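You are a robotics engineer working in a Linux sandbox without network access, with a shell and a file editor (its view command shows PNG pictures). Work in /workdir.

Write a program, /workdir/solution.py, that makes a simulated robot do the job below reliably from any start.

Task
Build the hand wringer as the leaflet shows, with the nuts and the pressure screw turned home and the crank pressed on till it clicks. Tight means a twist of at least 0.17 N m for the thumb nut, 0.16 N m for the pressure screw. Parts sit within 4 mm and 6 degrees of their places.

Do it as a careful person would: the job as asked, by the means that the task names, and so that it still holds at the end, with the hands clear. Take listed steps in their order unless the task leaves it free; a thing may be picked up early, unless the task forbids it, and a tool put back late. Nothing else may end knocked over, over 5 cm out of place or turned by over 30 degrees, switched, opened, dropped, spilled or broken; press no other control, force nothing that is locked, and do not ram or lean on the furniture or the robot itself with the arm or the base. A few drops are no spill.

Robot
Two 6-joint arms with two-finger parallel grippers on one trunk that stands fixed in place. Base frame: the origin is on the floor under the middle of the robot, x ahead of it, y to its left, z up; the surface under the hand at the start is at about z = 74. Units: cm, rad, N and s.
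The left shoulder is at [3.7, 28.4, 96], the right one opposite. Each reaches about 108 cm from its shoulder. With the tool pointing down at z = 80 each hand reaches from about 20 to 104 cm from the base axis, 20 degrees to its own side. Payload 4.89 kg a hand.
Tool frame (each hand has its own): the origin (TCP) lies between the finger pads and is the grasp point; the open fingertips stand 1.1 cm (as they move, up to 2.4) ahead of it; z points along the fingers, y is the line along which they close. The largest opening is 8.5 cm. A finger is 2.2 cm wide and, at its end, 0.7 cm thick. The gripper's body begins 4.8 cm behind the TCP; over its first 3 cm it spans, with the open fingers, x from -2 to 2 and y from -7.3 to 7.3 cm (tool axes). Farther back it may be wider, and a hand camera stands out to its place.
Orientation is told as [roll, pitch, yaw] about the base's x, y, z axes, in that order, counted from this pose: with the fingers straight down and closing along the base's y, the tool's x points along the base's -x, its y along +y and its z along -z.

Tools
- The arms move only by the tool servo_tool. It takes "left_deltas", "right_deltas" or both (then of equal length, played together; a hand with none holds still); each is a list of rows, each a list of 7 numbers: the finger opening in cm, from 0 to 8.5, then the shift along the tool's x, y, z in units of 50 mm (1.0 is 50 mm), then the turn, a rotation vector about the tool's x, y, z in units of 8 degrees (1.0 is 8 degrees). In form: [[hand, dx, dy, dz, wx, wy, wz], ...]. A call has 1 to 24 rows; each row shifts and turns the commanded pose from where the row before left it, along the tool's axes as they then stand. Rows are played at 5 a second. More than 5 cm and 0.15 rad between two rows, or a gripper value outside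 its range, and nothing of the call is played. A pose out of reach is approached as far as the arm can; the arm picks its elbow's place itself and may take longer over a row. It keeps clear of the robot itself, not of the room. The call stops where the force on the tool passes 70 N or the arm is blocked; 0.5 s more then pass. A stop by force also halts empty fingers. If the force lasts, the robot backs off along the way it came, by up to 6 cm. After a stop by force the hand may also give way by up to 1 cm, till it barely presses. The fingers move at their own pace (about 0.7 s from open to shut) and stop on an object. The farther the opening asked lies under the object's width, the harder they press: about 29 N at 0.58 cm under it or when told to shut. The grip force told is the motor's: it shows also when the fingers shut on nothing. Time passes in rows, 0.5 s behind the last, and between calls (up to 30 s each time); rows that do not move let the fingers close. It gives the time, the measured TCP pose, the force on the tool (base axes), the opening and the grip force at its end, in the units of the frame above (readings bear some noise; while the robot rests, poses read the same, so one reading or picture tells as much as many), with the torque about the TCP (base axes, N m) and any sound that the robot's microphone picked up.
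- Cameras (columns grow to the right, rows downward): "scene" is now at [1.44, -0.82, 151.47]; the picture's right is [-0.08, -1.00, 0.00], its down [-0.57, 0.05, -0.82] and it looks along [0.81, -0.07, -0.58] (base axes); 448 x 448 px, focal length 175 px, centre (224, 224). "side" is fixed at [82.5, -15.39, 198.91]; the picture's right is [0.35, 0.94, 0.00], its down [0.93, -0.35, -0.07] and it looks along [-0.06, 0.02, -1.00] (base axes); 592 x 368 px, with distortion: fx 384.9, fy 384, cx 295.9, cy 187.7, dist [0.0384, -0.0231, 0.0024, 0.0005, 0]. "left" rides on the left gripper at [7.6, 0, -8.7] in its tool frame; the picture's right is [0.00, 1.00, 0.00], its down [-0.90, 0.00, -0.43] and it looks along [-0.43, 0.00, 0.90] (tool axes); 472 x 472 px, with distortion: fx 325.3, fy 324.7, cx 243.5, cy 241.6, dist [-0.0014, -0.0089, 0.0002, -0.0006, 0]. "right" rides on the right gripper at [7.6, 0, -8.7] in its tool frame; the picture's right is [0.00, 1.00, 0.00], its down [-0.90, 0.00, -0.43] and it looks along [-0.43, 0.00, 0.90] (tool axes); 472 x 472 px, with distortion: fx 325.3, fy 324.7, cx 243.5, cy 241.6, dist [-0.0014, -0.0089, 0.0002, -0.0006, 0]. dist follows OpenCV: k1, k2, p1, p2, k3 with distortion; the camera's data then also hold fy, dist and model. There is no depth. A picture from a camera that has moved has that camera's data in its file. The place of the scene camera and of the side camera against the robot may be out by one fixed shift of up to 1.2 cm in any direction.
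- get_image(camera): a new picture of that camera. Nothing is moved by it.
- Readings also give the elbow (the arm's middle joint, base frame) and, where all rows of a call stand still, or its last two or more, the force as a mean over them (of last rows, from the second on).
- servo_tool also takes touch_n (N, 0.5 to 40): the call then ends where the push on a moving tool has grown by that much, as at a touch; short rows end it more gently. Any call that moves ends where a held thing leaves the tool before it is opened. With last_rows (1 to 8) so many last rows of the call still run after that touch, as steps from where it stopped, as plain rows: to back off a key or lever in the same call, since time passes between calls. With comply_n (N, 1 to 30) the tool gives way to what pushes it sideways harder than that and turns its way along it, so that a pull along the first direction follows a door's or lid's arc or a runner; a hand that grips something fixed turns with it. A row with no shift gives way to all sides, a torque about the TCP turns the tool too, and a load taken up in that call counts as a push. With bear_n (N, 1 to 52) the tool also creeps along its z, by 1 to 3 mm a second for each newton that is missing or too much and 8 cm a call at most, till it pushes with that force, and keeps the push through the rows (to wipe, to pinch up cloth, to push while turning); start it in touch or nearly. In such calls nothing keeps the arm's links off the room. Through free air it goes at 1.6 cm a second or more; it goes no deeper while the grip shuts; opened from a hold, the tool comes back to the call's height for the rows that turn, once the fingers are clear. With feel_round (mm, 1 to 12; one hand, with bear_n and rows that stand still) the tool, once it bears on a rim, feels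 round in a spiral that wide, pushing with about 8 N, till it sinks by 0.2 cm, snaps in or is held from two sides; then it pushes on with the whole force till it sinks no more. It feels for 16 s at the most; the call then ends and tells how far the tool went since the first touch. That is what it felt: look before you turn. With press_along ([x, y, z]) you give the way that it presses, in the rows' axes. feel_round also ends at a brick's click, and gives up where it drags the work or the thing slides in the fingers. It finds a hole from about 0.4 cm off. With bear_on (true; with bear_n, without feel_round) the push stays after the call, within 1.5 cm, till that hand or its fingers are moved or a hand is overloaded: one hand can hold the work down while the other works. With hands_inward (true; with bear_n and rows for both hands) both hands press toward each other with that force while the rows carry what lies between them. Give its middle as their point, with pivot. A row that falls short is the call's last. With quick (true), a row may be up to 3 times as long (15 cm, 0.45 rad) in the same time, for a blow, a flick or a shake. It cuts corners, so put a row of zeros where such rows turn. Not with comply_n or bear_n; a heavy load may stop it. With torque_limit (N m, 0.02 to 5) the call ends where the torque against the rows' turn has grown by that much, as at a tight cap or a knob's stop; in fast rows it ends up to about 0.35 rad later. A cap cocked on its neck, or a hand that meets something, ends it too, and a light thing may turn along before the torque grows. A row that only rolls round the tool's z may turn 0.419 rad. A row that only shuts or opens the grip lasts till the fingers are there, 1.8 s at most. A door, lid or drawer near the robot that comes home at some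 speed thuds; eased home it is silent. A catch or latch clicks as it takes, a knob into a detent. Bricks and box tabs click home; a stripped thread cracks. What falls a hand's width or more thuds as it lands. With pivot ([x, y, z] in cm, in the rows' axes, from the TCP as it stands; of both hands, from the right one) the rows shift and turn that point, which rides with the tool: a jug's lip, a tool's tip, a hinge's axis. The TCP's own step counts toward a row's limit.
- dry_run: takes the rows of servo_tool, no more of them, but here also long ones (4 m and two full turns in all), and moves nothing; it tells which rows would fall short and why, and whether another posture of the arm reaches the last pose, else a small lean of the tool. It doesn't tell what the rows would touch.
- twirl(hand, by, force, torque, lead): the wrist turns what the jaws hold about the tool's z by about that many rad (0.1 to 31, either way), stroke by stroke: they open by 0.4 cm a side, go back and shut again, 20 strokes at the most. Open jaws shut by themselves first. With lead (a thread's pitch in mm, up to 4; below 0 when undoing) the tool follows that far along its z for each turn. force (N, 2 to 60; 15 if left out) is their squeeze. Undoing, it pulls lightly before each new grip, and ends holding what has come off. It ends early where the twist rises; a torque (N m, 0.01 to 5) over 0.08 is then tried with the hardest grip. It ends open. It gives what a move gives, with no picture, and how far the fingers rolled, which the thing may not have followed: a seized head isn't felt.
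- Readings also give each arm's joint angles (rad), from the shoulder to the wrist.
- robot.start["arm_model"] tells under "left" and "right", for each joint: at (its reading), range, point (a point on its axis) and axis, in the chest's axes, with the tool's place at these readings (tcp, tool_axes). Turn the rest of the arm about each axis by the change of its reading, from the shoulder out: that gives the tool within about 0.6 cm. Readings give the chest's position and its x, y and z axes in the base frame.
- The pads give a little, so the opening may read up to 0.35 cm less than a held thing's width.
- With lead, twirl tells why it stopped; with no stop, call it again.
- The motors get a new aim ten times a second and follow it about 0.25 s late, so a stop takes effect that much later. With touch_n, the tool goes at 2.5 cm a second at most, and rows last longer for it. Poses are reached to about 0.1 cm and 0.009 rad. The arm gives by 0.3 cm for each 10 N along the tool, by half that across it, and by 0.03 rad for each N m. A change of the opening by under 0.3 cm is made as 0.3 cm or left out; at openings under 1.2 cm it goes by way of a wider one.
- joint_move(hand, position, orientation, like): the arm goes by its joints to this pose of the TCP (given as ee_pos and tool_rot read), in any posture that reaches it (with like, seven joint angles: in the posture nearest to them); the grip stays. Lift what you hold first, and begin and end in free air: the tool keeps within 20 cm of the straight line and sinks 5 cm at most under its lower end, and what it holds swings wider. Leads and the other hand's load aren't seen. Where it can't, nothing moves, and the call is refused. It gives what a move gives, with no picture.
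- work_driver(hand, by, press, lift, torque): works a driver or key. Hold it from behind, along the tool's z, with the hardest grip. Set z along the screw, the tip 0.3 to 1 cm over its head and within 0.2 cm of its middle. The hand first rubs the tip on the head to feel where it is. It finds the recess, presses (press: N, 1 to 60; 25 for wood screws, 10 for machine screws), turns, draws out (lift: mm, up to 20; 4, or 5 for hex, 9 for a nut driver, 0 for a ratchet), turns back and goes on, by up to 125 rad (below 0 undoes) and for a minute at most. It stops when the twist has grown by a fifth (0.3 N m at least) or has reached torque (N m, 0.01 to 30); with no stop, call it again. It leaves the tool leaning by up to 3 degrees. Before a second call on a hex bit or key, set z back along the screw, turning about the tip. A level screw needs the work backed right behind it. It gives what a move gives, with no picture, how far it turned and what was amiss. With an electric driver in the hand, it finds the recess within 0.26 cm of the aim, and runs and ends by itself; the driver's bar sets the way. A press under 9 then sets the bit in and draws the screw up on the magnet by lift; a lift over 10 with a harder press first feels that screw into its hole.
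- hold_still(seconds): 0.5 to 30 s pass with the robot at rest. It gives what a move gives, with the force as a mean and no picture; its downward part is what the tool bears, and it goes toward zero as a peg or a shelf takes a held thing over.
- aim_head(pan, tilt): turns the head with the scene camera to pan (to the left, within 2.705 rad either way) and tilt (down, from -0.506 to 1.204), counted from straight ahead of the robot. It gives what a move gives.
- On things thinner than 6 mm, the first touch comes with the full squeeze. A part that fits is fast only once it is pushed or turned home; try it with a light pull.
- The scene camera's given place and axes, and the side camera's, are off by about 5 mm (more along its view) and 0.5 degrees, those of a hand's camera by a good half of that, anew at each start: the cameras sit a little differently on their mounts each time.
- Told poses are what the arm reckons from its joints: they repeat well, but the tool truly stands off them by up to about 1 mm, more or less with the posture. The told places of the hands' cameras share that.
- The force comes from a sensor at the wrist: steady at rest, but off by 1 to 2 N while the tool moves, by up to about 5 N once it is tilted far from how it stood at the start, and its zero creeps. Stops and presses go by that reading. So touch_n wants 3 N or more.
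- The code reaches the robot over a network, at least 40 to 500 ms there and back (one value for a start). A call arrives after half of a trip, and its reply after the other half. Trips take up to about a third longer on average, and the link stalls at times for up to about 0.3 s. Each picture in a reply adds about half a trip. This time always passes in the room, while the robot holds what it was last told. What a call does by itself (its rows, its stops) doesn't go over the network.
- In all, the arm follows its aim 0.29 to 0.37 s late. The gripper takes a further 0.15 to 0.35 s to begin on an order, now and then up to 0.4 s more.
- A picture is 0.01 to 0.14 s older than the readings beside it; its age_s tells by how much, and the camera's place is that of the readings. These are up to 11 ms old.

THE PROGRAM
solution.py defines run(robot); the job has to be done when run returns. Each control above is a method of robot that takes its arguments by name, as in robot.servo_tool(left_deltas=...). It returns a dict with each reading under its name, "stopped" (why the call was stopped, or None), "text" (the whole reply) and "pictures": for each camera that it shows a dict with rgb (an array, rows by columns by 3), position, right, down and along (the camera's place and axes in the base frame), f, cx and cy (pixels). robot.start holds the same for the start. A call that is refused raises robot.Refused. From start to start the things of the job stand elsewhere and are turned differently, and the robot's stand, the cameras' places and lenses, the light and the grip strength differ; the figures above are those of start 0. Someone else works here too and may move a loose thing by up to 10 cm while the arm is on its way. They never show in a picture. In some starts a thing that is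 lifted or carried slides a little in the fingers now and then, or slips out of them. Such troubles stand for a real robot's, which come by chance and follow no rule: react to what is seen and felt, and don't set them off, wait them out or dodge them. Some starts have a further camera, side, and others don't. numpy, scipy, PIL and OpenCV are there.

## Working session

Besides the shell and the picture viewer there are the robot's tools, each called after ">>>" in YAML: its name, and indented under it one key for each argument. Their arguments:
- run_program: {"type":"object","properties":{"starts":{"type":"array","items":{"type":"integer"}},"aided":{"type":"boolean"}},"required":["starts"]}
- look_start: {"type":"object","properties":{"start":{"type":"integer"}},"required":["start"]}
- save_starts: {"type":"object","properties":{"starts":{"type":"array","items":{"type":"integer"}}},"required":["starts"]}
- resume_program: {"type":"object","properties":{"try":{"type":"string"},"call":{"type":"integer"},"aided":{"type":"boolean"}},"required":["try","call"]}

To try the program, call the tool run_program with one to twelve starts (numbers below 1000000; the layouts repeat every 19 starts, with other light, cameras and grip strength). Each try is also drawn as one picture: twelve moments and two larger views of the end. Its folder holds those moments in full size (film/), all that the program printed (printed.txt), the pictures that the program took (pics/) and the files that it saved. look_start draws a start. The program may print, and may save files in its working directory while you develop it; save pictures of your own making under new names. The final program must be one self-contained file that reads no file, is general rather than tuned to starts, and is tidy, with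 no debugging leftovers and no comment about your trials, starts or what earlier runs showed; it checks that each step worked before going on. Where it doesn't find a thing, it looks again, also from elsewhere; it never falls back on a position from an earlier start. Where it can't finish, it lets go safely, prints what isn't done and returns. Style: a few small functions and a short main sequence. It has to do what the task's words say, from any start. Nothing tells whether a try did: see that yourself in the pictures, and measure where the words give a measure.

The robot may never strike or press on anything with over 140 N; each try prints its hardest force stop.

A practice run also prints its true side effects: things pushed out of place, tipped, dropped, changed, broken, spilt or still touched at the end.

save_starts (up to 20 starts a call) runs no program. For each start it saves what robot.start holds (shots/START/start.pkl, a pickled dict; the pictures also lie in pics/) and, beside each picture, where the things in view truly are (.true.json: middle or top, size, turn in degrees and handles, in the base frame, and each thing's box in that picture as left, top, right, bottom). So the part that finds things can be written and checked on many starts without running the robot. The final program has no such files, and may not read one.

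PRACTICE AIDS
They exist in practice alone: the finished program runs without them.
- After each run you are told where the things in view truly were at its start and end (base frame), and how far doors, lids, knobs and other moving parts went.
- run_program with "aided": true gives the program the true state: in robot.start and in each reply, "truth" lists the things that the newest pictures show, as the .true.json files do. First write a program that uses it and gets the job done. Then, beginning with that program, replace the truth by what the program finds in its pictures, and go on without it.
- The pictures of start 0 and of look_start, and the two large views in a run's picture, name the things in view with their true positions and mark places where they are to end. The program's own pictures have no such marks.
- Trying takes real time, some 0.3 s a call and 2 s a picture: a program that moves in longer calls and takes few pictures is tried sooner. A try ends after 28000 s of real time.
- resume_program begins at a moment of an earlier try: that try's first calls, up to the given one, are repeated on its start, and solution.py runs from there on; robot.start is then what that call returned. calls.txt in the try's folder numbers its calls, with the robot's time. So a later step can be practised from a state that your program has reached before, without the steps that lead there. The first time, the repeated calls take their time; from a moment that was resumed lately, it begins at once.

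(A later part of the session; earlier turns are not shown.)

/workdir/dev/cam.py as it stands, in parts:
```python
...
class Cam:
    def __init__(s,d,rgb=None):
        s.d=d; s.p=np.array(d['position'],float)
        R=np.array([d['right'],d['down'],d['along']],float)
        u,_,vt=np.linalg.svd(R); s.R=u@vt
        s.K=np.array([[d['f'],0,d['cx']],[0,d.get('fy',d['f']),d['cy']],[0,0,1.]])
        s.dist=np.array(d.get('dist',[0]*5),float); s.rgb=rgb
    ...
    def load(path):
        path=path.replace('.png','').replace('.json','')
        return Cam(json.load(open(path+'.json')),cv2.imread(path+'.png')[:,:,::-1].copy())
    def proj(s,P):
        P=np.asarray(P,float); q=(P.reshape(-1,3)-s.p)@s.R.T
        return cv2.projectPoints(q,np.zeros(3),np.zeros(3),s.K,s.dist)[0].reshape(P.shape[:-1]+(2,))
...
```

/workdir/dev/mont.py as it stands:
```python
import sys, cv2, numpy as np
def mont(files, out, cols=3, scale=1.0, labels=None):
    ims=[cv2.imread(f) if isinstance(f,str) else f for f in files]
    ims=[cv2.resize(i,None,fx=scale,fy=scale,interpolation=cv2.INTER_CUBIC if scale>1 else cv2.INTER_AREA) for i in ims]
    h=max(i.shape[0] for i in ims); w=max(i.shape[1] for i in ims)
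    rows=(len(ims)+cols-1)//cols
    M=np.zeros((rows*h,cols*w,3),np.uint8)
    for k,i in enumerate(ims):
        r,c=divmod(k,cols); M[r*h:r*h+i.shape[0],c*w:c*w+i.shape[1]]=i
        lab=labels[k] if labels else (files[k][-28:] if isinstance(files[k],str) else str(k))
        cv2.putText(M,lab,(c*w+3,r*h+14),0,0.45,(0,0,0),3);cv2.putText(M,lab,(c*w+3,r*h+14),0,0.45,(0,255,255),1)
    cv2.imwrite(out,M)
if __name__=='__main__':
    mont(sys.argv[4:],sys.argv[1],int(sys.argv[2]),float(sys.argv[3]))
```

View /workdir/dev/tmp/a.png

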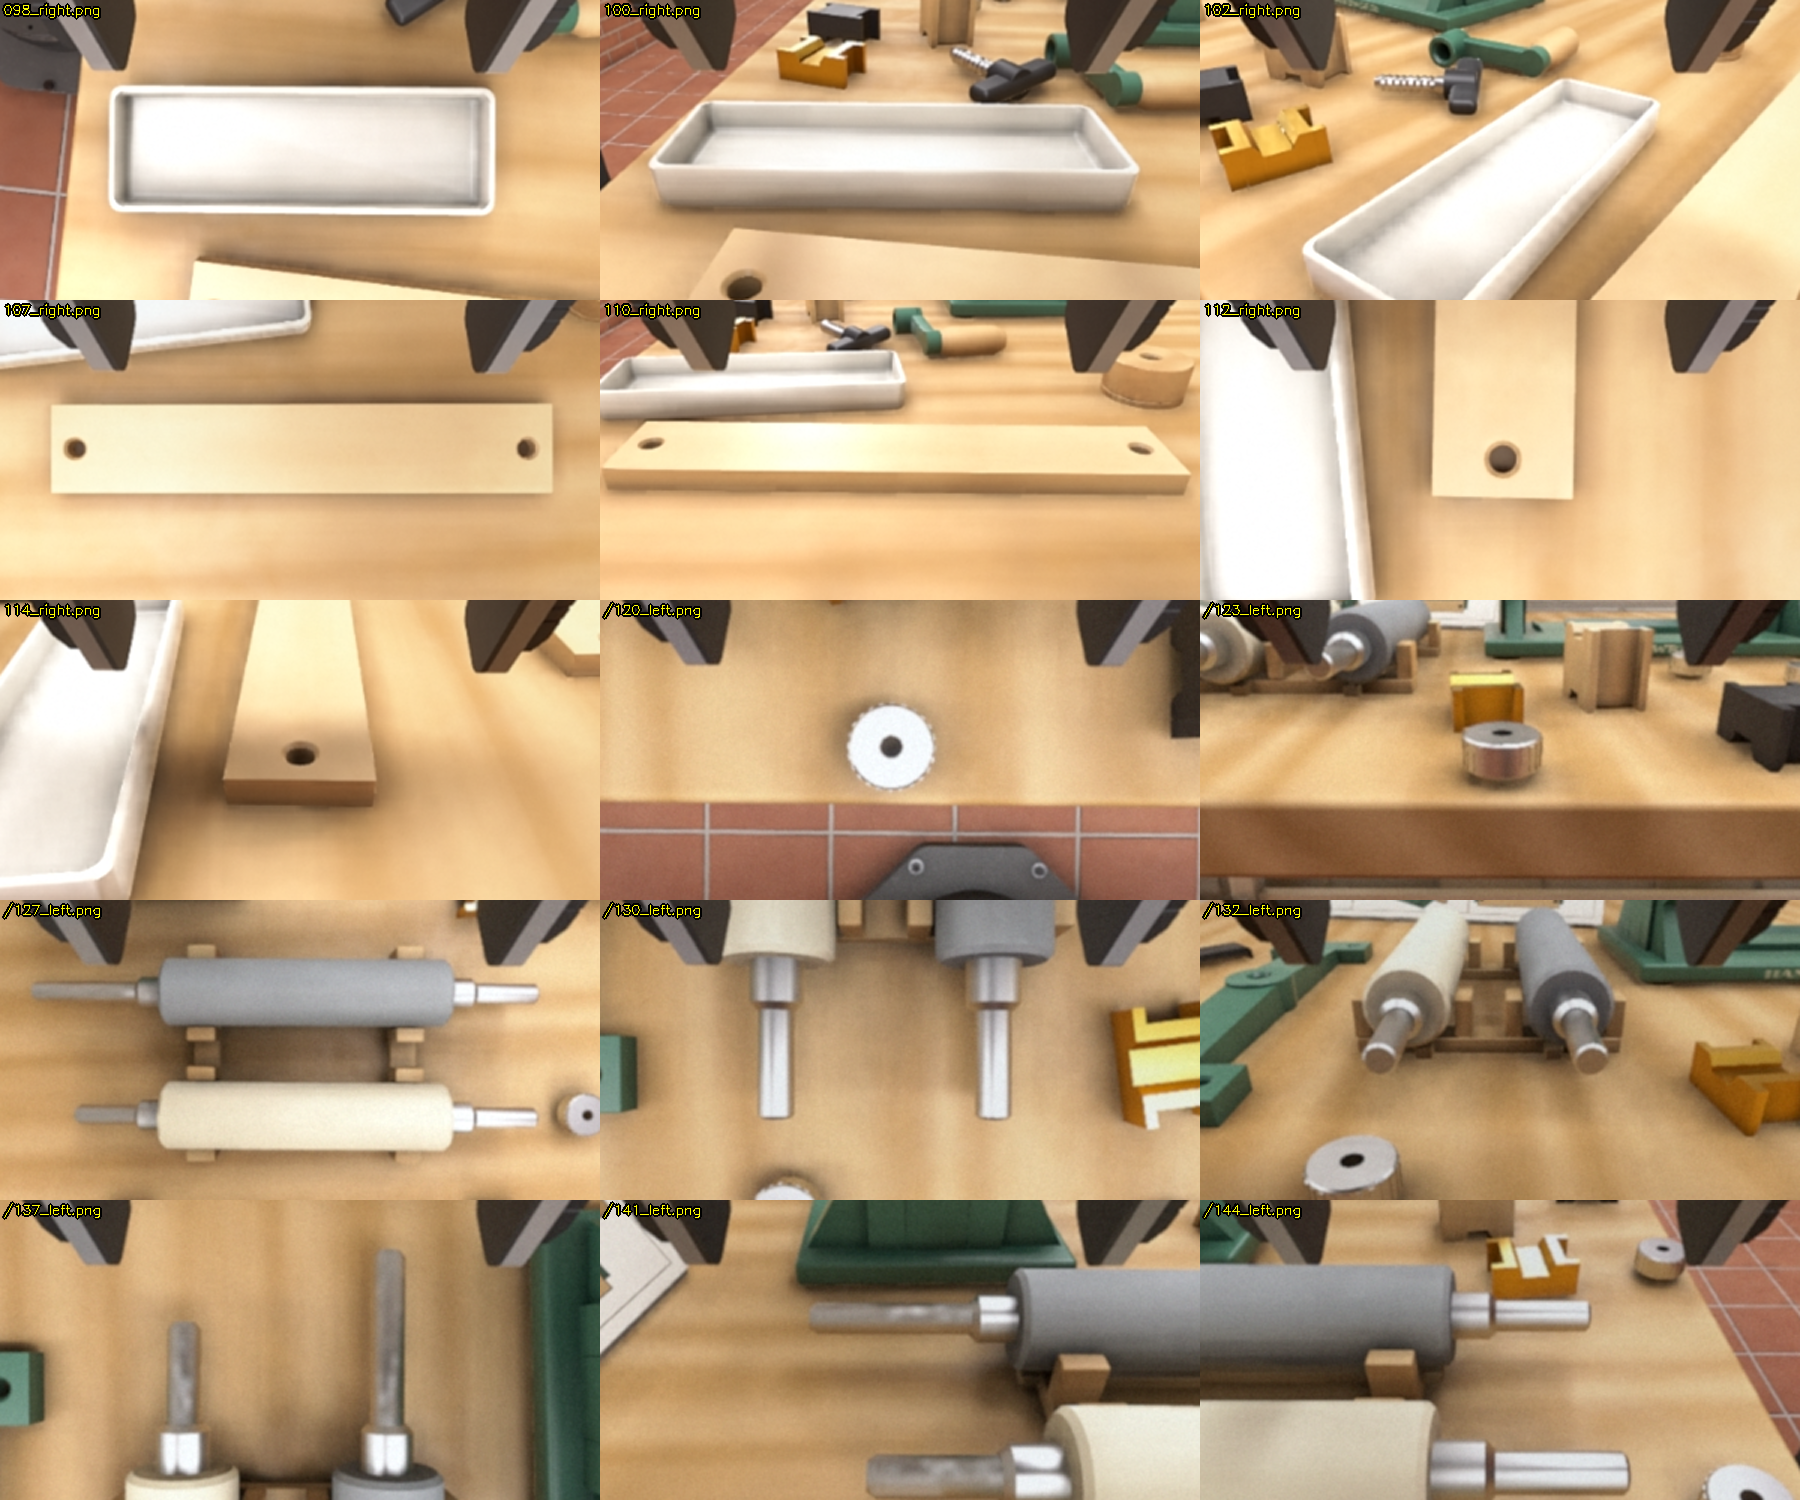

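View /workdir/dev/tmp/b.png

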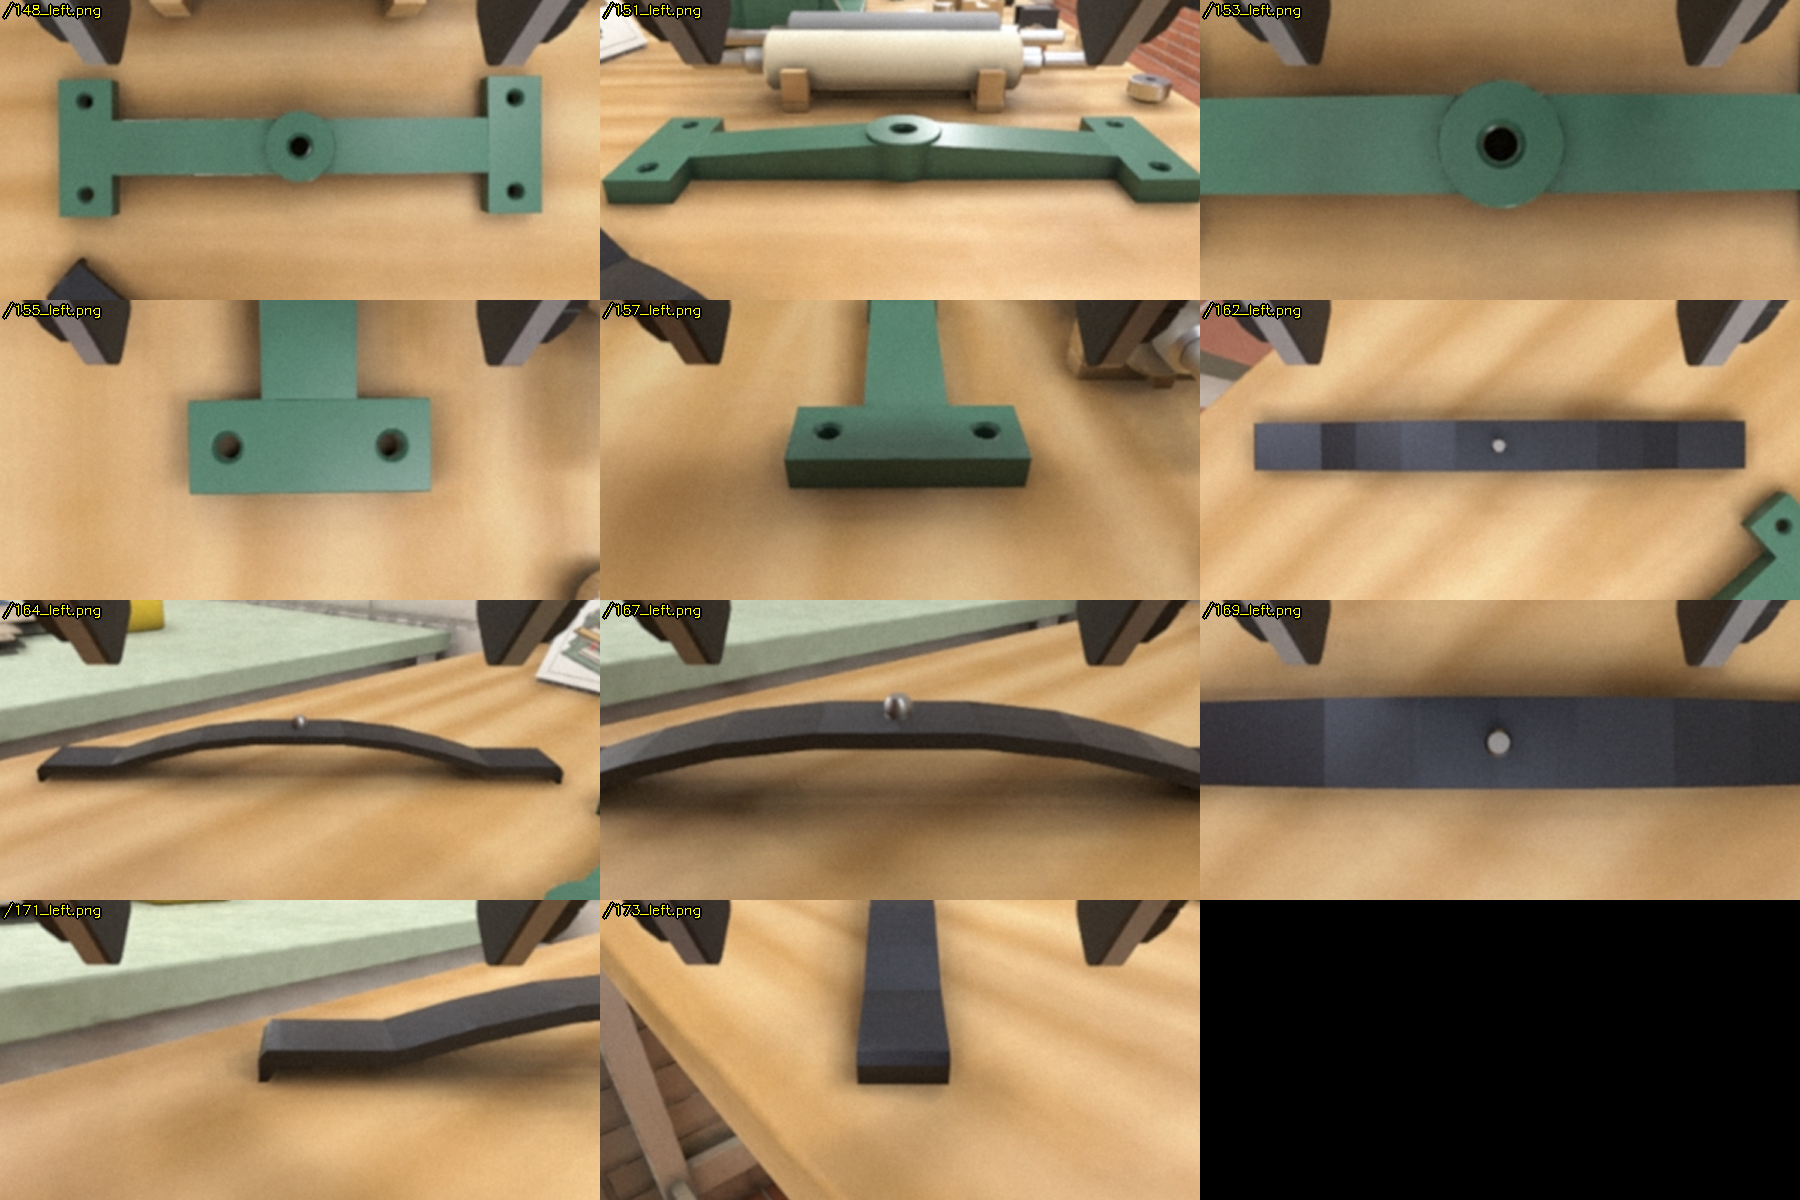

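```bash
cd /workdir
cat > dev/rect.py <<'E'
from cam import *
def Tz(x,y,z,deg):
    a=np.radians(deg);T=np.eye(4);T[:2,:2]=[[np.cos(a),-np.sin(a)],[np.sin(a),np.cos(a)]];T[:3,3]=x,y,z;return T
def rect(c,T,ax,val,ur,vr,s=40,grid=1):
    "plane ax=val in part frame; u,v = remaining axes in order"
    o=[i for i in range(3) if i!=ax]
    u,v=np.meshgrid(np.arange(ur[0],ur[1],1/s),np.arange(vr[1],vr[0],-1/s))
    P=np.zeros(u.shape+(3,));P[...,ax]=val;P[...,o[0]]=u;P[...,o[1]]=v
    uv=c.proj(P@T[:3,:3].T+T[:3,3]).astype(np.float32)
    im=cv2.remap(c.rgb[:,:,::-1],uv[...,0],uv[...,1],cv2.INTER_CUBIC)
    ov=im.copy()
    for g in np.arange(np.ceil(ur[0]),ur[1],grid):
        x=int(round((g-ur[0])*s));cv2.line(ov,(x,0),(x,im.shape[0]),(255,0,0),1);cv2.putText(im,'%g'%g,(x+2,im.shape[0]-4),0,0.4,(0,0,255),1)
    for g in np.arange(np.ceil(vr[0]),vr[1],grid):
        y=int(round((vr[1]-g)*s));cv2.line(ov,(0,y),(im.shape[1],y),(255,0,0),1);cv2.putText(im,'%g'%g,(2,y-2),0,0.4,(0,0,255),1)
    return cv2.addWeighted(im,0.72,ov,0.28,0)
E
python3 - <<'E'
import sys; sys.path.insert(0,'dev')
from rect import *
from mont import mont
L=lambda n:Cam.load(f'runs/004_start1/pics/{n:03d}_right')
T=Tz(68.6,2.4,74,-88)
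mont([rect(L(17),T,0,12,(-9,9),(-1,23)),rect(L(10),T,1,-3.6,(-14,14),(-1,23))],'dev/tmp/a.png',2,1)
im=cv2.imread('dev/tmp/a.png'); cv2.imwrite('dev/tmp/a.png',np.hstack([im[:,:720],im[:,1120:]]))
E
```

```text
(no output)
```

View /workdir/dev/tmp/a.png

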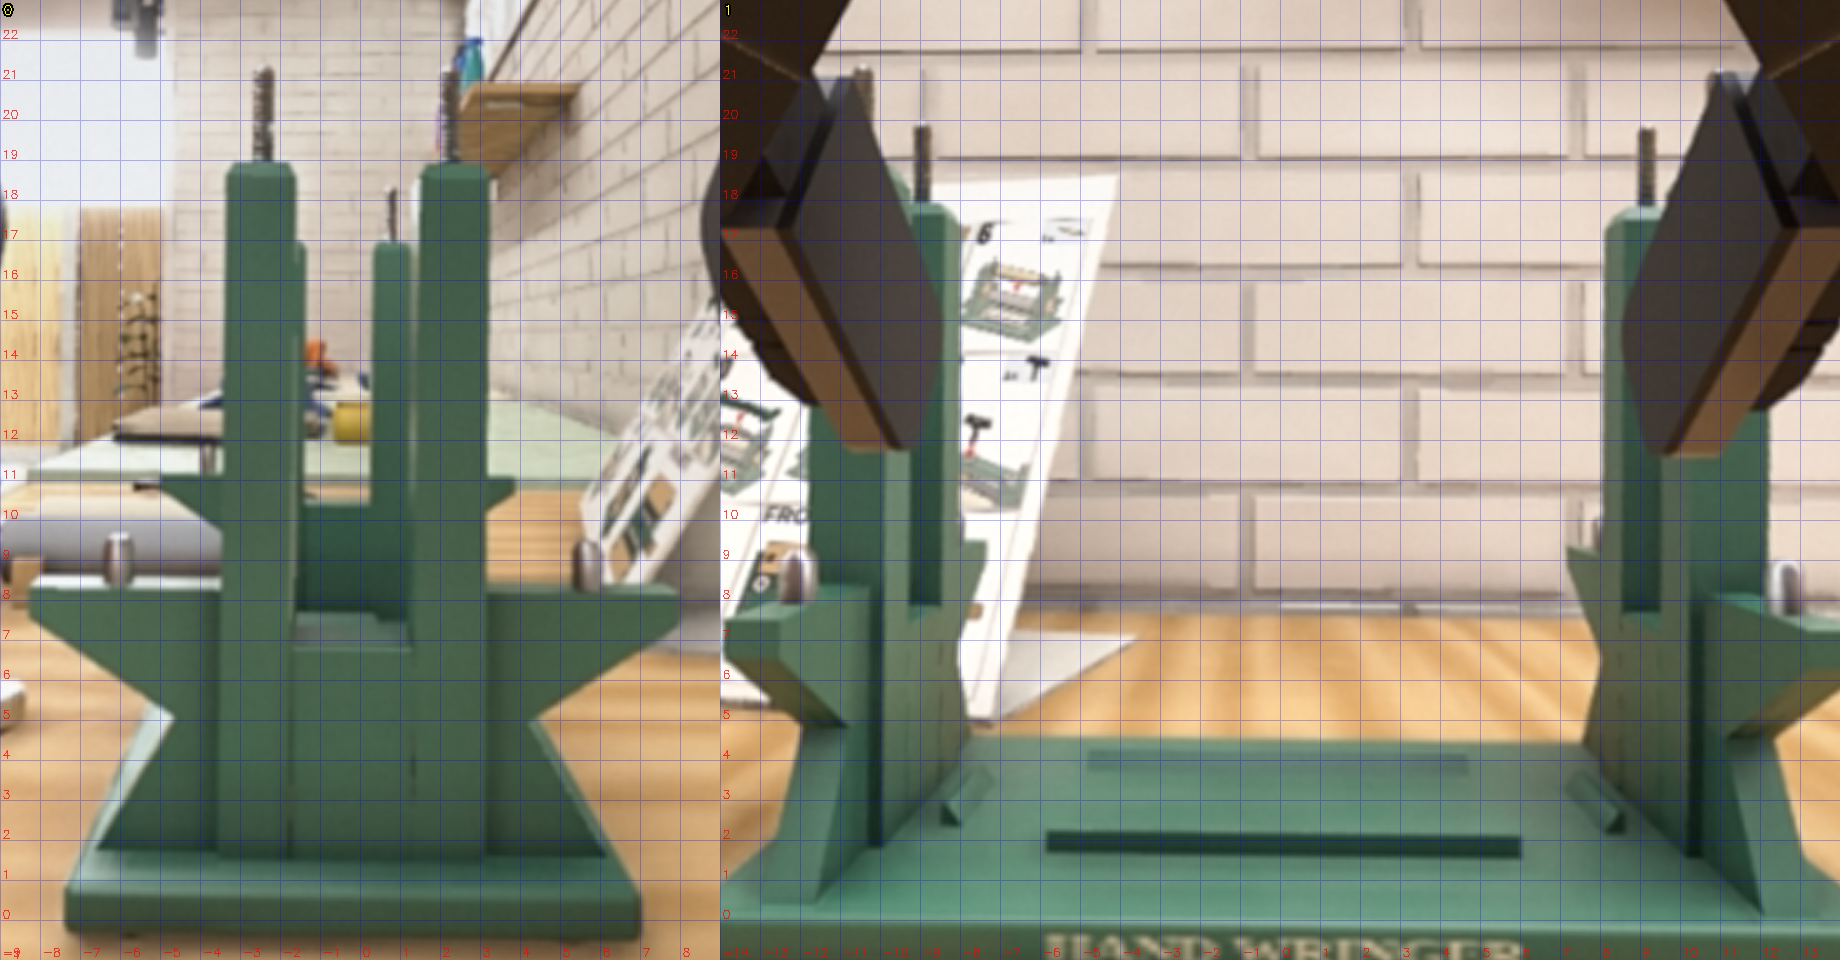

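```bash
cd /workdir; mkdir -p src; cat > src/a_geometry.py <<'E'
import itertools

import cv2
import numpy as np
from scipy.spatial import ConvexHull
from scipy.spatial.transform import Rotation

X, Y, Z = np.eye(3)
PI = np.pi


# ---------------------------------------------------------------- poses (4 x 4 matrices, cm and rad)

def pose(place=(0, 0, 0), turn=(0, 0, 0)):
    """The pose with this place and this rotation vector."""
    T = np.eye(4)
    T[:3, :3] = cv2.Rodrigues(np.array(turn, float))[0]
    T[:3, 3] = place
    return T


def shift(x=0.0, y=0.0, z=0.0):
    return pose((x, y, z))


def spin(axis, angle):
    return pose(turn=angle * axis)


def inv(T):
    out = np.eye(4)
    out[:3, :3] = T[:3, :3].T
    out[:3, 3] = -T[:3, :3].T @ T[:3, 3]
    return out


def apply(T, points):
    return np.asarray(points, float) @ T[:3, :3].T + T[:3, 3]


def turn_of(T):
    return Rotation.from_matrix(T[:3, :3]).as_rotvec()


def yaw_of(T):
    return np.arctan2(T[1, 0], T[0, 0])


def wrap(angle, period=2 * PI):
    return (angle + period / 2) % period - period / 2


def unit(v):
    return v / np.maximum(np.linalg.norm(v, axis=-1, keepdims=True), 1e-12)


def gap(A, B):
    """The distance and the angle between two poses."""
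    return np.linalg.norm(A[:3, 3] - B[:3, 3]), np.linalg.norm(turn_of(inv(A) @ B))


# ---------------------------------------------------------------- shapes

def box(xs, ys, zs):
    return np.array(list(itertools.product(xs, ys, zs)), float)


def prism(axis, span, outline):
    """An outline in the two other axes, drawn out along an axis (0, 1 or 2)."""
    return np.array([np.insert(np.array(p, float), axis, s) for s in span for p in outline])


def lathe(axis, profile, centre=(0, 0), sides=24):
    """A round piece about an axis from (radius, height) pairs."""
    a = np.arange(sides) * 2 * PI / sides
    circle = np.c_[np.cos(a), np.sin(a)]
    return np.vstack([prism(axis, [h], r * circle + centre) for r, h in profile])


def mirrored(pieces, *axes):
    for axis in axes:
        pieces = pieces + [p * (1 - 2 * np.eye(3)[axis]) for p in pieces]
    return pieces


class Shape:
    """A rigid thing: convex pieces, flat rings drawn on them (holes, rims) and points along all edges."""

    def __init__(self, pieces, rings=(), step=0.25):
        self.corners = np.vstack(list(pieces) + list(rings))
        self.centre = (self.corners.min(0) + self.corners.max(0)) / 2
        self.radius = np.linalg.norm(self.corners - self.centre, axis=1).max()
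        self.planes, edges, first = [], [], 0
        for piece in pieces:
            hull = ConvexHull(piece)
            self.planes.append(np.unique(hull.equations.round(5), axis=0))
            for f, g in ((f, g) for f, near in enumerate(hull.neighbors) for g in near if f < g):
                n, m = hull.equations[[f, g], :3]
                if n @ m < 0.9995:
                    edges.append((*(np.intersect1d(*hull.simplices[[f, g]]) + first), n, m, n @ m < 0.9, False))
            first += len(piece)
        for ring in rings:
            n = unit(np.cross(ring[1] - ring[0], ring[2] - ring[0]))
            edges += [(first + k, first + (k + 1) % len(ring), n, -n, True, True) for k in range(len(ring))]
            first += len(ring)
        self.sample_edges(*map(np.array, zip(*edges)), step)

    def sample_edges(self, i, j, n, m, sharp, drawn, step):
        run = self.corners[j] - self.corners[i]
        length = np.linalg.norm(run, axis=1)
        count = np.ceil(length / step).astype(int)
        e = np.repeat(np.arange(len(i)), count)
        t = np.concatenate([(np.arange(c) + 0.5) / c for c in count])
        points, along = self.corners[i[e]] + t[:, None] * run[e], unit(run)[e]
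        side = np.cross(along, n[e])
        angles = np.arange(16) * PI / 8 + 0.1
        filled = sum(self.depth(points + 0.02 * (np.cos(a) * n[e] + np.sin(a) * side)) > 0 for a in angles)
        own = np.arccos(np.clip(np.sum(n[e] * m[e], 1), -1, 1)) < 0.46
        keep = drawn[e] | ((filled < 15) & ((filled != 8) | own))
        e = e[keep]
        self.points, self.along, self.faces = points[keep], along[keep], np.array([n[e], m[e]])
        self.sharp, self.drawn, self.length = sharp[e], drawn[e], (length / count)[e]
        self.ends, self.t = (i[e], j[e]), t[keep]  # dev

    def depth(self, points):
        """How far points lie inside (below zero: about how far outside)."""
        return np.max([-(points @ p[:, :3].T + p[:, 3]).max(1) for p in self.planes], axis=0)

    def hides(self, eye, points, slack=0.04):
        """Which points are hidden from the eye by this shape (all in its own axes)."""
        rays = points - eye
        reach = np.linalg.norm(rays, axis=1)
        rays = rays / reach[:, None]
        hidden = np.zeros(len(points), bool)
        near = np.flatnonzero(np.linalg.norm(np.cross(rays, self.centre - eye), axis=1) < self.radius)
        for p in self.planes if len(near) else ():
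            slope = rays[near] @ p[:, :3].T
            t = -(p[:, :3] @ eye + p[:, 3] + slack) / np.where(np.abs(slope) < 1e-9, 1e-9, slope)
            enter, leave = np.where(slope < 0, t, 0).max(1), np.where(slope >= 0, t, 1e9).min(1)
            hidden[near] |= enter < np.minimum(leave, reach[near])
        return hidden

    def facing(self, eye):
        """The edge points that would show from the eye if nothing stood in the way."""
        a, b = np.sum(self.faces * (eye - self.points), axis=2) > 0
        return np.flatnonzero((a != b) | (self.sharp & a))
E
cat > src/c_vision.py <<'E'


# ---------------------------------------------------------------- pictures and edge fitting

class View:
    """A picture with its camera. `mount` corrects the told place of the camera, in the camera's axes."""

    def __init__(self, picture, mount=np.eye(4), blockers=()):
        self.rgb = picture["rgb"].astype(np.float32)
        smooth = cv2.GaussianBlur(self.rgb, (0, 0), 0.6)
        self.slopes = [cv2.Scharr(smooth, -1, *d) / 32 for d in ((1, 0), (0, 1))]
        self.told = shift(*picture["position"])
        axes = np.array([picture[k] for k in ("right", "down", "along")]).T
        self.told[:3, :3] = Rotation.from_matrix(axes).as_matrix()
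        self.focal = np.array([picture["f"], picture.get("fy", picture["f"])])
        self.middle = np.array([picture["cx"], picture["cy"]])
        self.dist = np.array(picture.get("dist", np.zeros(5)), float)
        self.pose = self.told @ mount
        self.blockers = list(blockers)

    def pixels(self, points):
        """The pixels of points that are given in the camera's axes."""
        k1, k2, p1, p2, k3 = self.dist
        depth = np.maximum(points[..., 2], 1e-3)
        x, y = np.clip(points[..., 0] / depth, -2, 2), np.clip(points[..., 1] / depth, -2, 2)
        r = x * x + y * y
        k = 1 + r * (k1 + r * (k2 + r * k3))
        u = x * k + 2 * p1 * x * y + p2 * (r + 2 * x * x)
        v = y * k + 2 * p2 * x * y + p1 * (r + 2 * y * y)
        return np.stack([u, v], -1) * self.focal + self.middle

    def project(self, points):
        return self.pixels(apply(inv(self.pose), points))

    def holds(self, uv, border=4):
        return np.all((uv > border) & (uv < np.array(self.rgb.shape[1::-1]) - 1 - border), axis=-1)

    def clear(self, points, others=()):
        """Which points (base frame) are in the picture and hidden neither by the hand nor by the others."""
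        free = self.holds(self.project(points))
        for things, slack in ((self.blockers, -0.15), (others, 0.04)):
            for shape, T in things:
                back = inv(T)
                free[free] = ~shape.hides(apply(back, self.pose[:3, 3]), apply(back, points[free]), slack)
        return free

    def edges(self, shape, T, others=()):
        """The indices of the shape's edge points that show in this picture."""
        front = shape.facing(apply(inv(T), self.pose[:3, 3]))
        return front[self.clear(apply(T, shape.points[front]), [(shape, T), *others])]

    def outline(self, shape, seen, in_camera):
        """For edge points: their pixels, the normals there, and the length in pixels that each stands for."""
        points = shape.points[seen]
        uv = self.pixels(apply(in_camera, points))
        run = (self.pixels(apply(in_camera, points + 0.01 * shape.along[seen])) - uv) / 0.01
        return uv, unit(run[:, ::-1] * (1, -1)), np.linalg.norm(run, axis=1) * shape.length[seen]

    def contrast(self, uv, normals):
        """The colour slope across and along the edges at the pixels uv (edges by places by 2)."""
        gx, gy = (cv2.remap(g, uv.astype(np.float32), None, cv2.INTER_CUBIC) for g in self.slopes)
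        nx, ny = normals[:, 0, None, None], normals[:, 1, None, None]
        return np.linalg.norm(gx * nx + gy * ny, axis=2), np.linalg.norm(gy * nx - gx * ny, axis=2)

    def search(self, uv, normals, reach):
        """How far along its normal each pixel is from a true edge, and how clear that edge is (0 to 1)."""
        steps = np.arange(-reach - 0.5, reach + 0.6, 0.5)
        across, along = self.contrast(uv[:, None] + steps[:, None] * normals[:, None], normals)
        left, mid, right = across[:, :-2], across[:, 1:-1], across[:, 2:]
        clearness = np.clip(mid - along[:, 1:-1] - 1.5, 0, None) * ((mid >= left) & (mid > right))
        clearness = clearness / (clearness + 8)
        best = np.argmax(clearness * np.exp(-0.5 * (steps[1:-1] / reach) ** 2), axis=1)
        left, mid, right, clearness = (a[np.arange(len(uv)), best] for a in (left, mid, right, clearness))
        fine = np.clip(0.25 * (right - left) / np.maximum(2 * mid - left - right, 1e-6), -0.25, 0.25)
        return steps[1:-1][best] + fine, clearness
E
cat > dev/geom_models.py <<'E'
"parametric models for measuring"
import numpy as np
exec(open('/workdir/src/a_geometry.py').read())
def ring(axis,r,h,c=(0,0)): return lathe(axis,[(r,h)],c)
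def frame(d):
    px,pw,y0,y1,pt,ch=d['px'],d['pw'],d['y0'],d['y1'],d['pt'],d['ch']
    ym=(y0+y1)/2
    base=[np.vstack([box((-d['bx'],d['bx']),(-d['by'],d['by']),(d['b0'],d['b1']))])]
    post=np.vstack([box((px-pw,px+pw),(y0,y1),(d['b1'],pt-d['chz'])),box((px-pw+ch,px+pw-ch),(y0+ch,y1-ch),(pt,))])
    sill=box((px-pw,px+pw),(-y0,y0),(d['b1'],d['sill']))
    stud=lathe(2,[(d['sr'],pt),(d['sr'],d['st'])],(px,d['sy']),12)
    brk=prism(0,(px-d['bw'],px+d['bw']),[(y1,d['bt']),(d['be'],d['bt']),(d['be'],d['bl']),(y1,d['bb'])])
    gus=prism(0,(px-d['bw'],px+d['bw']),[(y1,d['b1']),(d['gy'],d['b1']),(y1,d['gz'])])
    pin=lathe(2,[(d['pr'],d['bt']),(d['pr'],d['pz'])],(px,d['py']),12)
    rib=prism(0,(-d['rl'],d['rl']),[(d['r0'],d['b1']),(d['r1'],d['b1']),(d['r1'],d['rz']),(d['r2'],d['rz'])])
    rib2=prism(1,(-d['el'],d['el']),[(d['e0'],d['b1']),(d['e1'],d['b1']),(d['e1'],d['rz']),(d['e2'],d['rz'])])
    return base+mirrored([post,stud,brk,gus,pin],0,1)+mirrored([sill,rib2],0)+mirrored([rib],1),[]
frame0=dict(px=11.2,pw=1.0,y0=1.5,y1=3.3,pt=19.2,ch=0.25,chz=0.35,bx=13.5,by=6.8,b0=0.3,b1=1.6,sill=6.9,sr=0.28,st=21.7,sy=2.4,bw=0.6,bt=8.3,be=8.3,bl=7.7,bb=4.2,gy=6.4,gz=6.8,pr=0.38,pz=9.4,py=6.1,rl=6,r0=2.9,r1=3.4,r2=3.25,rz=2.1,el=1.5,e0=8.6,e1=9.1,e2=8.95)
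def bearing(d):
    h=d['h'];w=d['w'];g=d['g']
    lo=d.get('lo',0);hi=d.get('hi',h)
    out=[(d['b'],0),(d['b'],h)]
    out+=[(d['go'],h),(g,hi+d['gv'])] if 'hi' in d else [(g,h)]
    out+=[(g,lo-d['gw']),(d['gp'],0)] if 'lo' in d else [(g,0)]
    return [box((-w,w),(-g,g),(lo,hi))]+mirrored([prism(0,(-w,w),out)],1)+mirrored([box((d['fi'],w),(d['b'],d['l']),(0,h))],0,1),[]
bronze0=dict(h=1.8,w=1.45,l=2.1,b=1.47,fi=1.05,g=0.58,go=0.88,hi=1.1,gv=0.25)
middle0=dict(h=3.8,w=1.45,l=2.1,b=1.47,fi=1.05,g=0.58,go=0.88,hi=3.1,gv=0.25,lo=0.55,gw=0.2,gp=0.8)
top0=dict(h=2.2,w=1.45,l=2.1,b=1.47,fi=1.05,g=0.58,lo=0.55,gw=0.2,gp=0.85)
def rrect(a,b,r,z):
    return np.array([(sx*(a-r)+r*np.cos(t+k*PI/2),sy*(b-r)+r*np.sin(t+k*PI/2),z) for k,(sx,sy) in enumerate(((1,1),(-1,1),(-1,-1),(1,-1))) for t in np.linspace(0,PI/2,5)])
def pan(d): return [np.vstack([rrect(d['a'],d['b'],d['r'],d['h']),rrect(d['a0'],d['b0'],d['r'],0)])],[rrect(d['a']-d['t'],d['b']-d['t'],d['r']-0.2,d['h'])]
pan0=dict(a=8.5,b=2.8,a0=8.4,b0=2.7,r=0.6,h=1.8,t=0.25)
def board(d): return [box((-d['a'],d['a']),(-d['b'],d['b']),(0,d['h']))],mirrored([ring(2,d['r'],d['h'],(d['x'],0)),ring(2,d['r2'],d['h']-0.15,(d['x'],0))],0)
board0=dict(a=12.4,b=2.2,h=1.1,r=0.57,r2=0.42,x=11.2)
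def roller(d): return [lathe(0,[(d['r']-0.15,-d['a']),(d['r'],-d['a']+.15),(d['r'],d['a']-.15),(d['r']-.15,d['a'])]),lathe(0,[(d['cr'],-d['c']),(d['cr'],d['c'])]),lathe(0,[(d['sr'],-d['s0']),(d['sr'],d['s1'])])],[]
drive0=dict(r=1.9,a=8.0,cr=0.8,c=9.5,sr=0.5,s0=13.1,s1=15.6)
upper0=dict(drive0,s1=13.1)
def spring(d):
    xs=[0,d['x1'],d['x2'],d['x3'],d['x4'],d['x5']];zs=[d['z1'],d['z1'],d['z2'],d['z3'],d['z4'],d['z4']];w=(-d['w'],d['w']);t=d['t']
    P=[prism(1,w,[(xs[k],zs[k]),(xs[k+1],zs[k+1]),(xs[k+1],zs[k+1]-t),(xs[k],zs[k]-t)]) for k in range(5)]
    P.append(prism(1,w,[(d['x5'],d['z4']),(d['x6'],d['z4']-0.3),(d['x6'],0),(d['x7'],0),(d['x5'],d['z4']-t)]))
    return mirrored(P,0)+[lathe(2,[(d['pr'],d['z1']),(d['pr'],d['pz'])],sides=12)],[]
spring0=dict(x1=2.3,x2=4.9,x3=7.5,x4=9.6,x5=13.0,x6=13.4,x7=13.1,z1=2.7,z2=2.35,z3=1.6,z4=0.85,t=0.4,w=1.3,pr=0.35,pz=3.2)
def bridge(d):
    end=box((d['e0'],d['e1']),(-d['ey'],d['ey']),(0,d['eh']))
    bar=prism(1,(-d['w'],d['w']),[(0,0),(0,d['bh']),(d['e0'],d['b2']),(d['e0'],0)])
    return mirrored([end,bar],0)+[lathe(2,[(d['r'],0),(d['r'],d['h'])])],mirrored([ring(2,d['hr'],d['eh'],(d['hx'],d['hy'])),ring(2,d['hr2'],d['eh']-.15,(d['hx'],d['hy']))],0,1)+[ring(2,d['cr'],d['h']),ring(2,d['cr2'],d['h']-.2)]
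bridge0=dict(e0=9.8,e1=12.6,ey=3.6,eh=1.2,w=1.35,bh=1.95,b2=1.15,r=1.7,h=2.0,hr=0.5,hr2=0.35,hx=11.2,hy=2.4,cr=0.65,cr2=0.45)
def nut(d): return [lathe(2,[(d['r'],d['z']),(d['r'],d['h'])]),lathe(2,[(d['r0'],0),(d['r0'],d['z'])])],[ring(2,d['hr'],d['h'])]
nut0=dict(r=1.22,z=0.4,h=1.5,r0=0.9,hr=0.3)
def cup(d): return [lathe(2,[(d['r'],0),(d['r'],d['h'])])],[]
cup0=dict(r=1.2,h=1.4)
def puck(d): return [lathe(2,[(d['r'],0),(d['r'],d['h'])])],[ring(2,d['hr'],d['h']),ring(2,d['hr2'],d['h']-.15)]
puck0=dict(r=2.4,h=2.5,hr=0.65,hr2=0.5)
def screw(d):
    "axis x, tip toward -x, bar along y, origin at bar's middle"
    return [box((-d['bw'],d['bw']),(-d['bl'],d['bl']),(-d['bt'],d['bt'])),lathe(0,[(d['hr'],-d['h0']),(d['hr'],d['h1'])]),lathe(0,[(d['sr'],-d['h0']),(d['sr'],-d['s'])],sides=12)],[]
screw0=dict(bw=0.75,bl=2.5,bt=0.45,hr=0.85,h0=1.2,h1=0.6,sr=0.42,s=5.0)
def crank(d):
    "hub axis x, mouth toward -x, arm toward +y, origin on the axis in the arm's middle"
    return [lathe(0,[(d['hr'],-d['h0']),(d['hr'],d['t'])]),box((-d['t2'],d['t']),(0,d['L']),(-d['w'],d['w'])),lathe(0,[(d['br'],-d['t2']),(d['br'],d['t'])],(d['L'],0)),
      lathe(0,[(d['g0'],d['t']),(d['gr'],d['t']+d['ga']),(d['gr'],d['gl']-d['gb']),(d['g1'],d['gl'])],(d['L'],0))],[ring(0,d['mr'],-d['h0'])]
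crank0=dict(hr=1.0,h0=1.6,t=0.4,t2=0.4,L=6.0,w=0.6,br=0.8,g0=0.75,gr=1.05,ga=1.0,gb=1.0,g1=0.7,gl=5.4,mr=0.7)
E
cat > dev/geomfit.py <<'E'
import sys,json,glob; sys.path.insert(0,'/workdir/dev')
from geom_models import *
exec(open('/workdir/src/c_vision.py').read())
from mont import mont
def load(path):
    path=path.replace('.png','')
    d=json.load(open(path+'.json')); d['rgb']=cv2.imread(path+'.png')[:,:,::-1].copy(); return d
def finger_mask(uv):
    u,v=uv[:,0],uv[:,1]; du=np.abs(u-243.5)
    return ((v>285)&(du>100)&(v>285+0.0*du)&(du<135+(v-285)*1.3))|(v>448)
def draw(view,shape,T,seen,s=4,pad=12,off=None):
    uv=view.project(apply(T,shape.points[seen]))
    lo=np.maximum(uv.min(0)-pad,0).astype(int);hi=np.minimum(uv.max(0)+pad,471).astype(int)
    s=min(s,900/max(hi-lo))
    im=cv2.resize(view.rgb[lo[1]:hi[1],lo[0]:hi[0],::-1].astype(np.uint8),None,fx=s,fy=s,interpolation=cv2.INTER_CUBIC)
    for p in (uv-lo+.5)*s-.5: cv2.circle(im,tuple(np.round(p*8).astype(int)),6,(255,0,255),-1,cv2.LINE_AA,3)
    return cv2.rotate(im,cv2.ROTATE_180)
def geomfit(views,items,mount,fit_mount=False,reaches=(8,6,4,3,2,2,1.5,1.5),free_dims=True,viewsig=(0.03,0.0005)):
    """items: list of dict(fn,d,T,dof(sigmas 6),fixed). per-view offsets allowed"""
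    vo=[np.zeros(6) for v in views]; m=np.zeros(6)
    for it in items: it['x']=np.zeros(6); it['d0']=dict(it['d'])
    for n,reach in enumerate(reaches):
        keys=[(k,a) for k,it in enumerate(items) for a in it['d'] if a not in it.get('fixed',()) and free_dims and reach<=4]
        N=6+6*len(views)+6*len(items)+len(keys)
        H=np.zeros((N,N));g=np.zeros(N);res=[]
        for it in items:
            it['shape']=Shape(*it['fn'](it['d'])); it['dV']={}
            for a in it['d']:
                p,r=it['fn']({**it['d'],a:it['d'][a]+1e-3}); it['dV'][a]=np.vstack(p+r)
            it['Tn']=shift(*it['x'][:3])@it['T']@pose(turn=it['T'][:3,:3].T@it['x'][3:])
        for vi,v in enumerate(views):
            cam=lambda m_,o_: v.told@mount@pose(m_[:3],m_[3:])@pose(o_[:3],o_[3:])
            v.pose=cam(m,vo[vi])
            for k,it in enumerate(items):
                sh=it['shape'];T=it['Tn']
                seen=v.edges(sh,T,[(o['shape'],o['Tn']) for o in items if o is not it])
                if len(seen)<10: continue
                uv,nr,ln=v.outline(sh,seen,inv(v.pose)@T)
                ok=~finger_mask(uv);seen,uv,nr,ln=seen[ok],uv[ok],nr[ok],ln[ok]
                if len(seen)<10: continue
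                off,cl=v.search(uv,nr,reach)
                w=cl*np.minimum(ln,6)/6/(1+(off/(reach*0.35))**2)**2/0.5**2
                res.append((np.sum(w*off**2),np.sum(w)))
                P=sh.points[seen];cols=[];J=[]
                def d(uv2,e): return np.sum((uv2-uv)*nr,1)/e
                for a in range(6):
                    e=np.eye(6)[a]*1e-4
                    cols.append(a);J.append(d(v.pixels(apply(inv(cam(m+e,vo[vi]))@T,P)),1e-4))
                    cols.append(6+6*vi+a);J.append(J[-1])
                    x=it['x']+e
                    cols.append(6+6*len(views)+6*k+a);J.append(d(v.project(apply(shift(*x[:3])@it['T']@pose(turn=it['T'][:3,:3].T@x[3:]),P)),1e-4))
                for q,(kk,a) in enumerate(keys):
                    if kk!=k: continue
                    V=it['dV'][a];i,j=sh.ends[0][seen],sh.ends[1][seen];t=sh.t[seen,None]
                    cols.append(6+6*len(views)+6*len(items)+q);J.append(d(v.project(apply(T,V[i]*(1-t)+V[j]*t)),1e-3))
                J=np.array(J).T;H[np.ix_(cols,cols)]+=J.T@(J*w[:,None]);g[cols]+=J.T@(w*off)
        sig=np.r_[[0.3]*3+[0.006]*3 if fit_mount else [1e-5]*6,([viewsig[0]]*3+[viewsig[1]]*3)*len(views),np.concatenate([it['dof'] for it in items]),[0.15]*len(keys)]
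        cur=np.r_[m,np.concatenate(vo),np.concatenate([it['x'] for it in items]),[items[k]['d'][a]-items[k]['d0'][a] for k,a in keys]]
        H+=np.diag(1/sig**2);g-=cur/sig**2
        dx=np.linalg.solve(H,g);m+=dx[:6]
        for vi in range(len(views)): vo[vi]+=dx[6+6*vi:12+6*vi]
        o=6+6*len(views)
        for k,it in enumerate(items): it['x']+=dx[o+6*k:o+6*k+6]
        for q,(k,a) in enumerate(keys): items[k]['d'][a]+=dx[o+6*len(items)+q]
        r=np.sum(res,0);print('reach',reach,'rms',np.sqrt(r[0]/r[1]).round(3),'w',r[1].round())
    for vi,v in enumerate(views): v.pose=v.told@mount@pose(m[:3],m[3:])@pose(vo[vi][:3],vo[vi][3:])
    print('mount',m.round(4),'view offs rms',np.sqrt(np.mean(np.square(vo),0)).round(4))
    for it in items:
        it['T']=shift(*it['x'][:3])@it['T']@pose(turn=it['T'][:3,:3].T@it['x'][3:]);it['shape']=Shape(*it['fn'](it['d']))
        print(it['fn'].__name__,it['T'][:3,3].round(3),np.degrees(Rotation.from_matrix(it['T'][:3,:3]).as_euler('xyz')).round(2),{a:round(float(b),3) for a,b in it['d'].items()})
    return mount@pose(m[:3],m[3:])
def at(x,y,z,deg): return pose((x,y,z),(0,0,np.radians(deg)))
FLAT=[1,1,1e-4,1e-5,1e-5,0.1]
E
cat > dev/t1.py <<'E'
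from geomfit import *
import pickle
fs=sorted(glob.glob('/workdir/runs/004_start1/pics/*_right.png'))
views=[View(load(f)) for f in fs]
it=dict(fn=frame,d=dict(frame0),T=at(68.6,2.4,74,-88),dof=FLAT)
mount=geomfit(views,[it],np.eye(4),True,reaches=(10,8,8,6,6,4,4,3,3,2,2,1.5,1.5))
pickle.dump((mount,it['d'],it['T']),open('tmp/frame.pk','wb'))
mont([draw(views[k],it['shape'],it['T'],views[k].edges(it['shape'],it['T'])) for k in (4,7,14,15)],'tmp/a.png',2,1)
E
cd dev; time python3 t1.py
```

```text
reach 10 rms 1.703 w 21258.0
reach 8 rms 1.174 w 23529.0
reach 8 rms 1.044 w 25224.0
reach 6 rms 0.803 w 24344.0
reach 6 rms 0.793 w 24498.0
reach 4 rms 0.591 w 22016.0
reach 4 rms 0.507 w 24403.0
reach 3 rms 0.397 w 23218.0
reach 3 rms 0.389 w 23472.0
reach 2 rms 0.293 w 20557.0
reach 2 rms 0.289 w 20695.0
reach 1.5 rms 0.235 w 18496.0
reach 1.5 rms 0.233 w 18544.0
mount [-0.0781 -0.0264 -0.2246 -0.0018  0.0069 -0.0091] view offs rms [0.0402 0.0207 0.0243 0.0004 0.0004 0.0003]
frame [68.529  2.424 74.   ] [ -0.    -0.   -88.17] {'px': 11.185, 'pw': 0.989, 'y0': 1.542, 'y1': 3.33, 'pt': 19.099, 'ch': 0.211, 'chz': 0.405, 'bx': 13.445, 'by': 6.894, 'b0': 0.314, 'b1': 1.453, 'sill': 6.831, 'sr': 0.289, 'st': 21.614, 'sy': 2.427, 'bw': 0.598, 'bt': 8.197, 'be': 8.283, 'bl': 7.423, 'bb': 4.154, 'gy': 6.55, 'gz': 6.817, 'pr': 0.346, 'pz': 9.347, 'py': 6.167, 'rl': 6.019, 'r0': 2.901, 'r1': 3.28, 'r2': 3.285, 'rz': 2.039, 'el': 1.764, 'e0': 8.591, 'e1': 9.229, 'e2': 9.23}
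real	0m12.446s
user	0m17.404s
sys	0m0.471s
```

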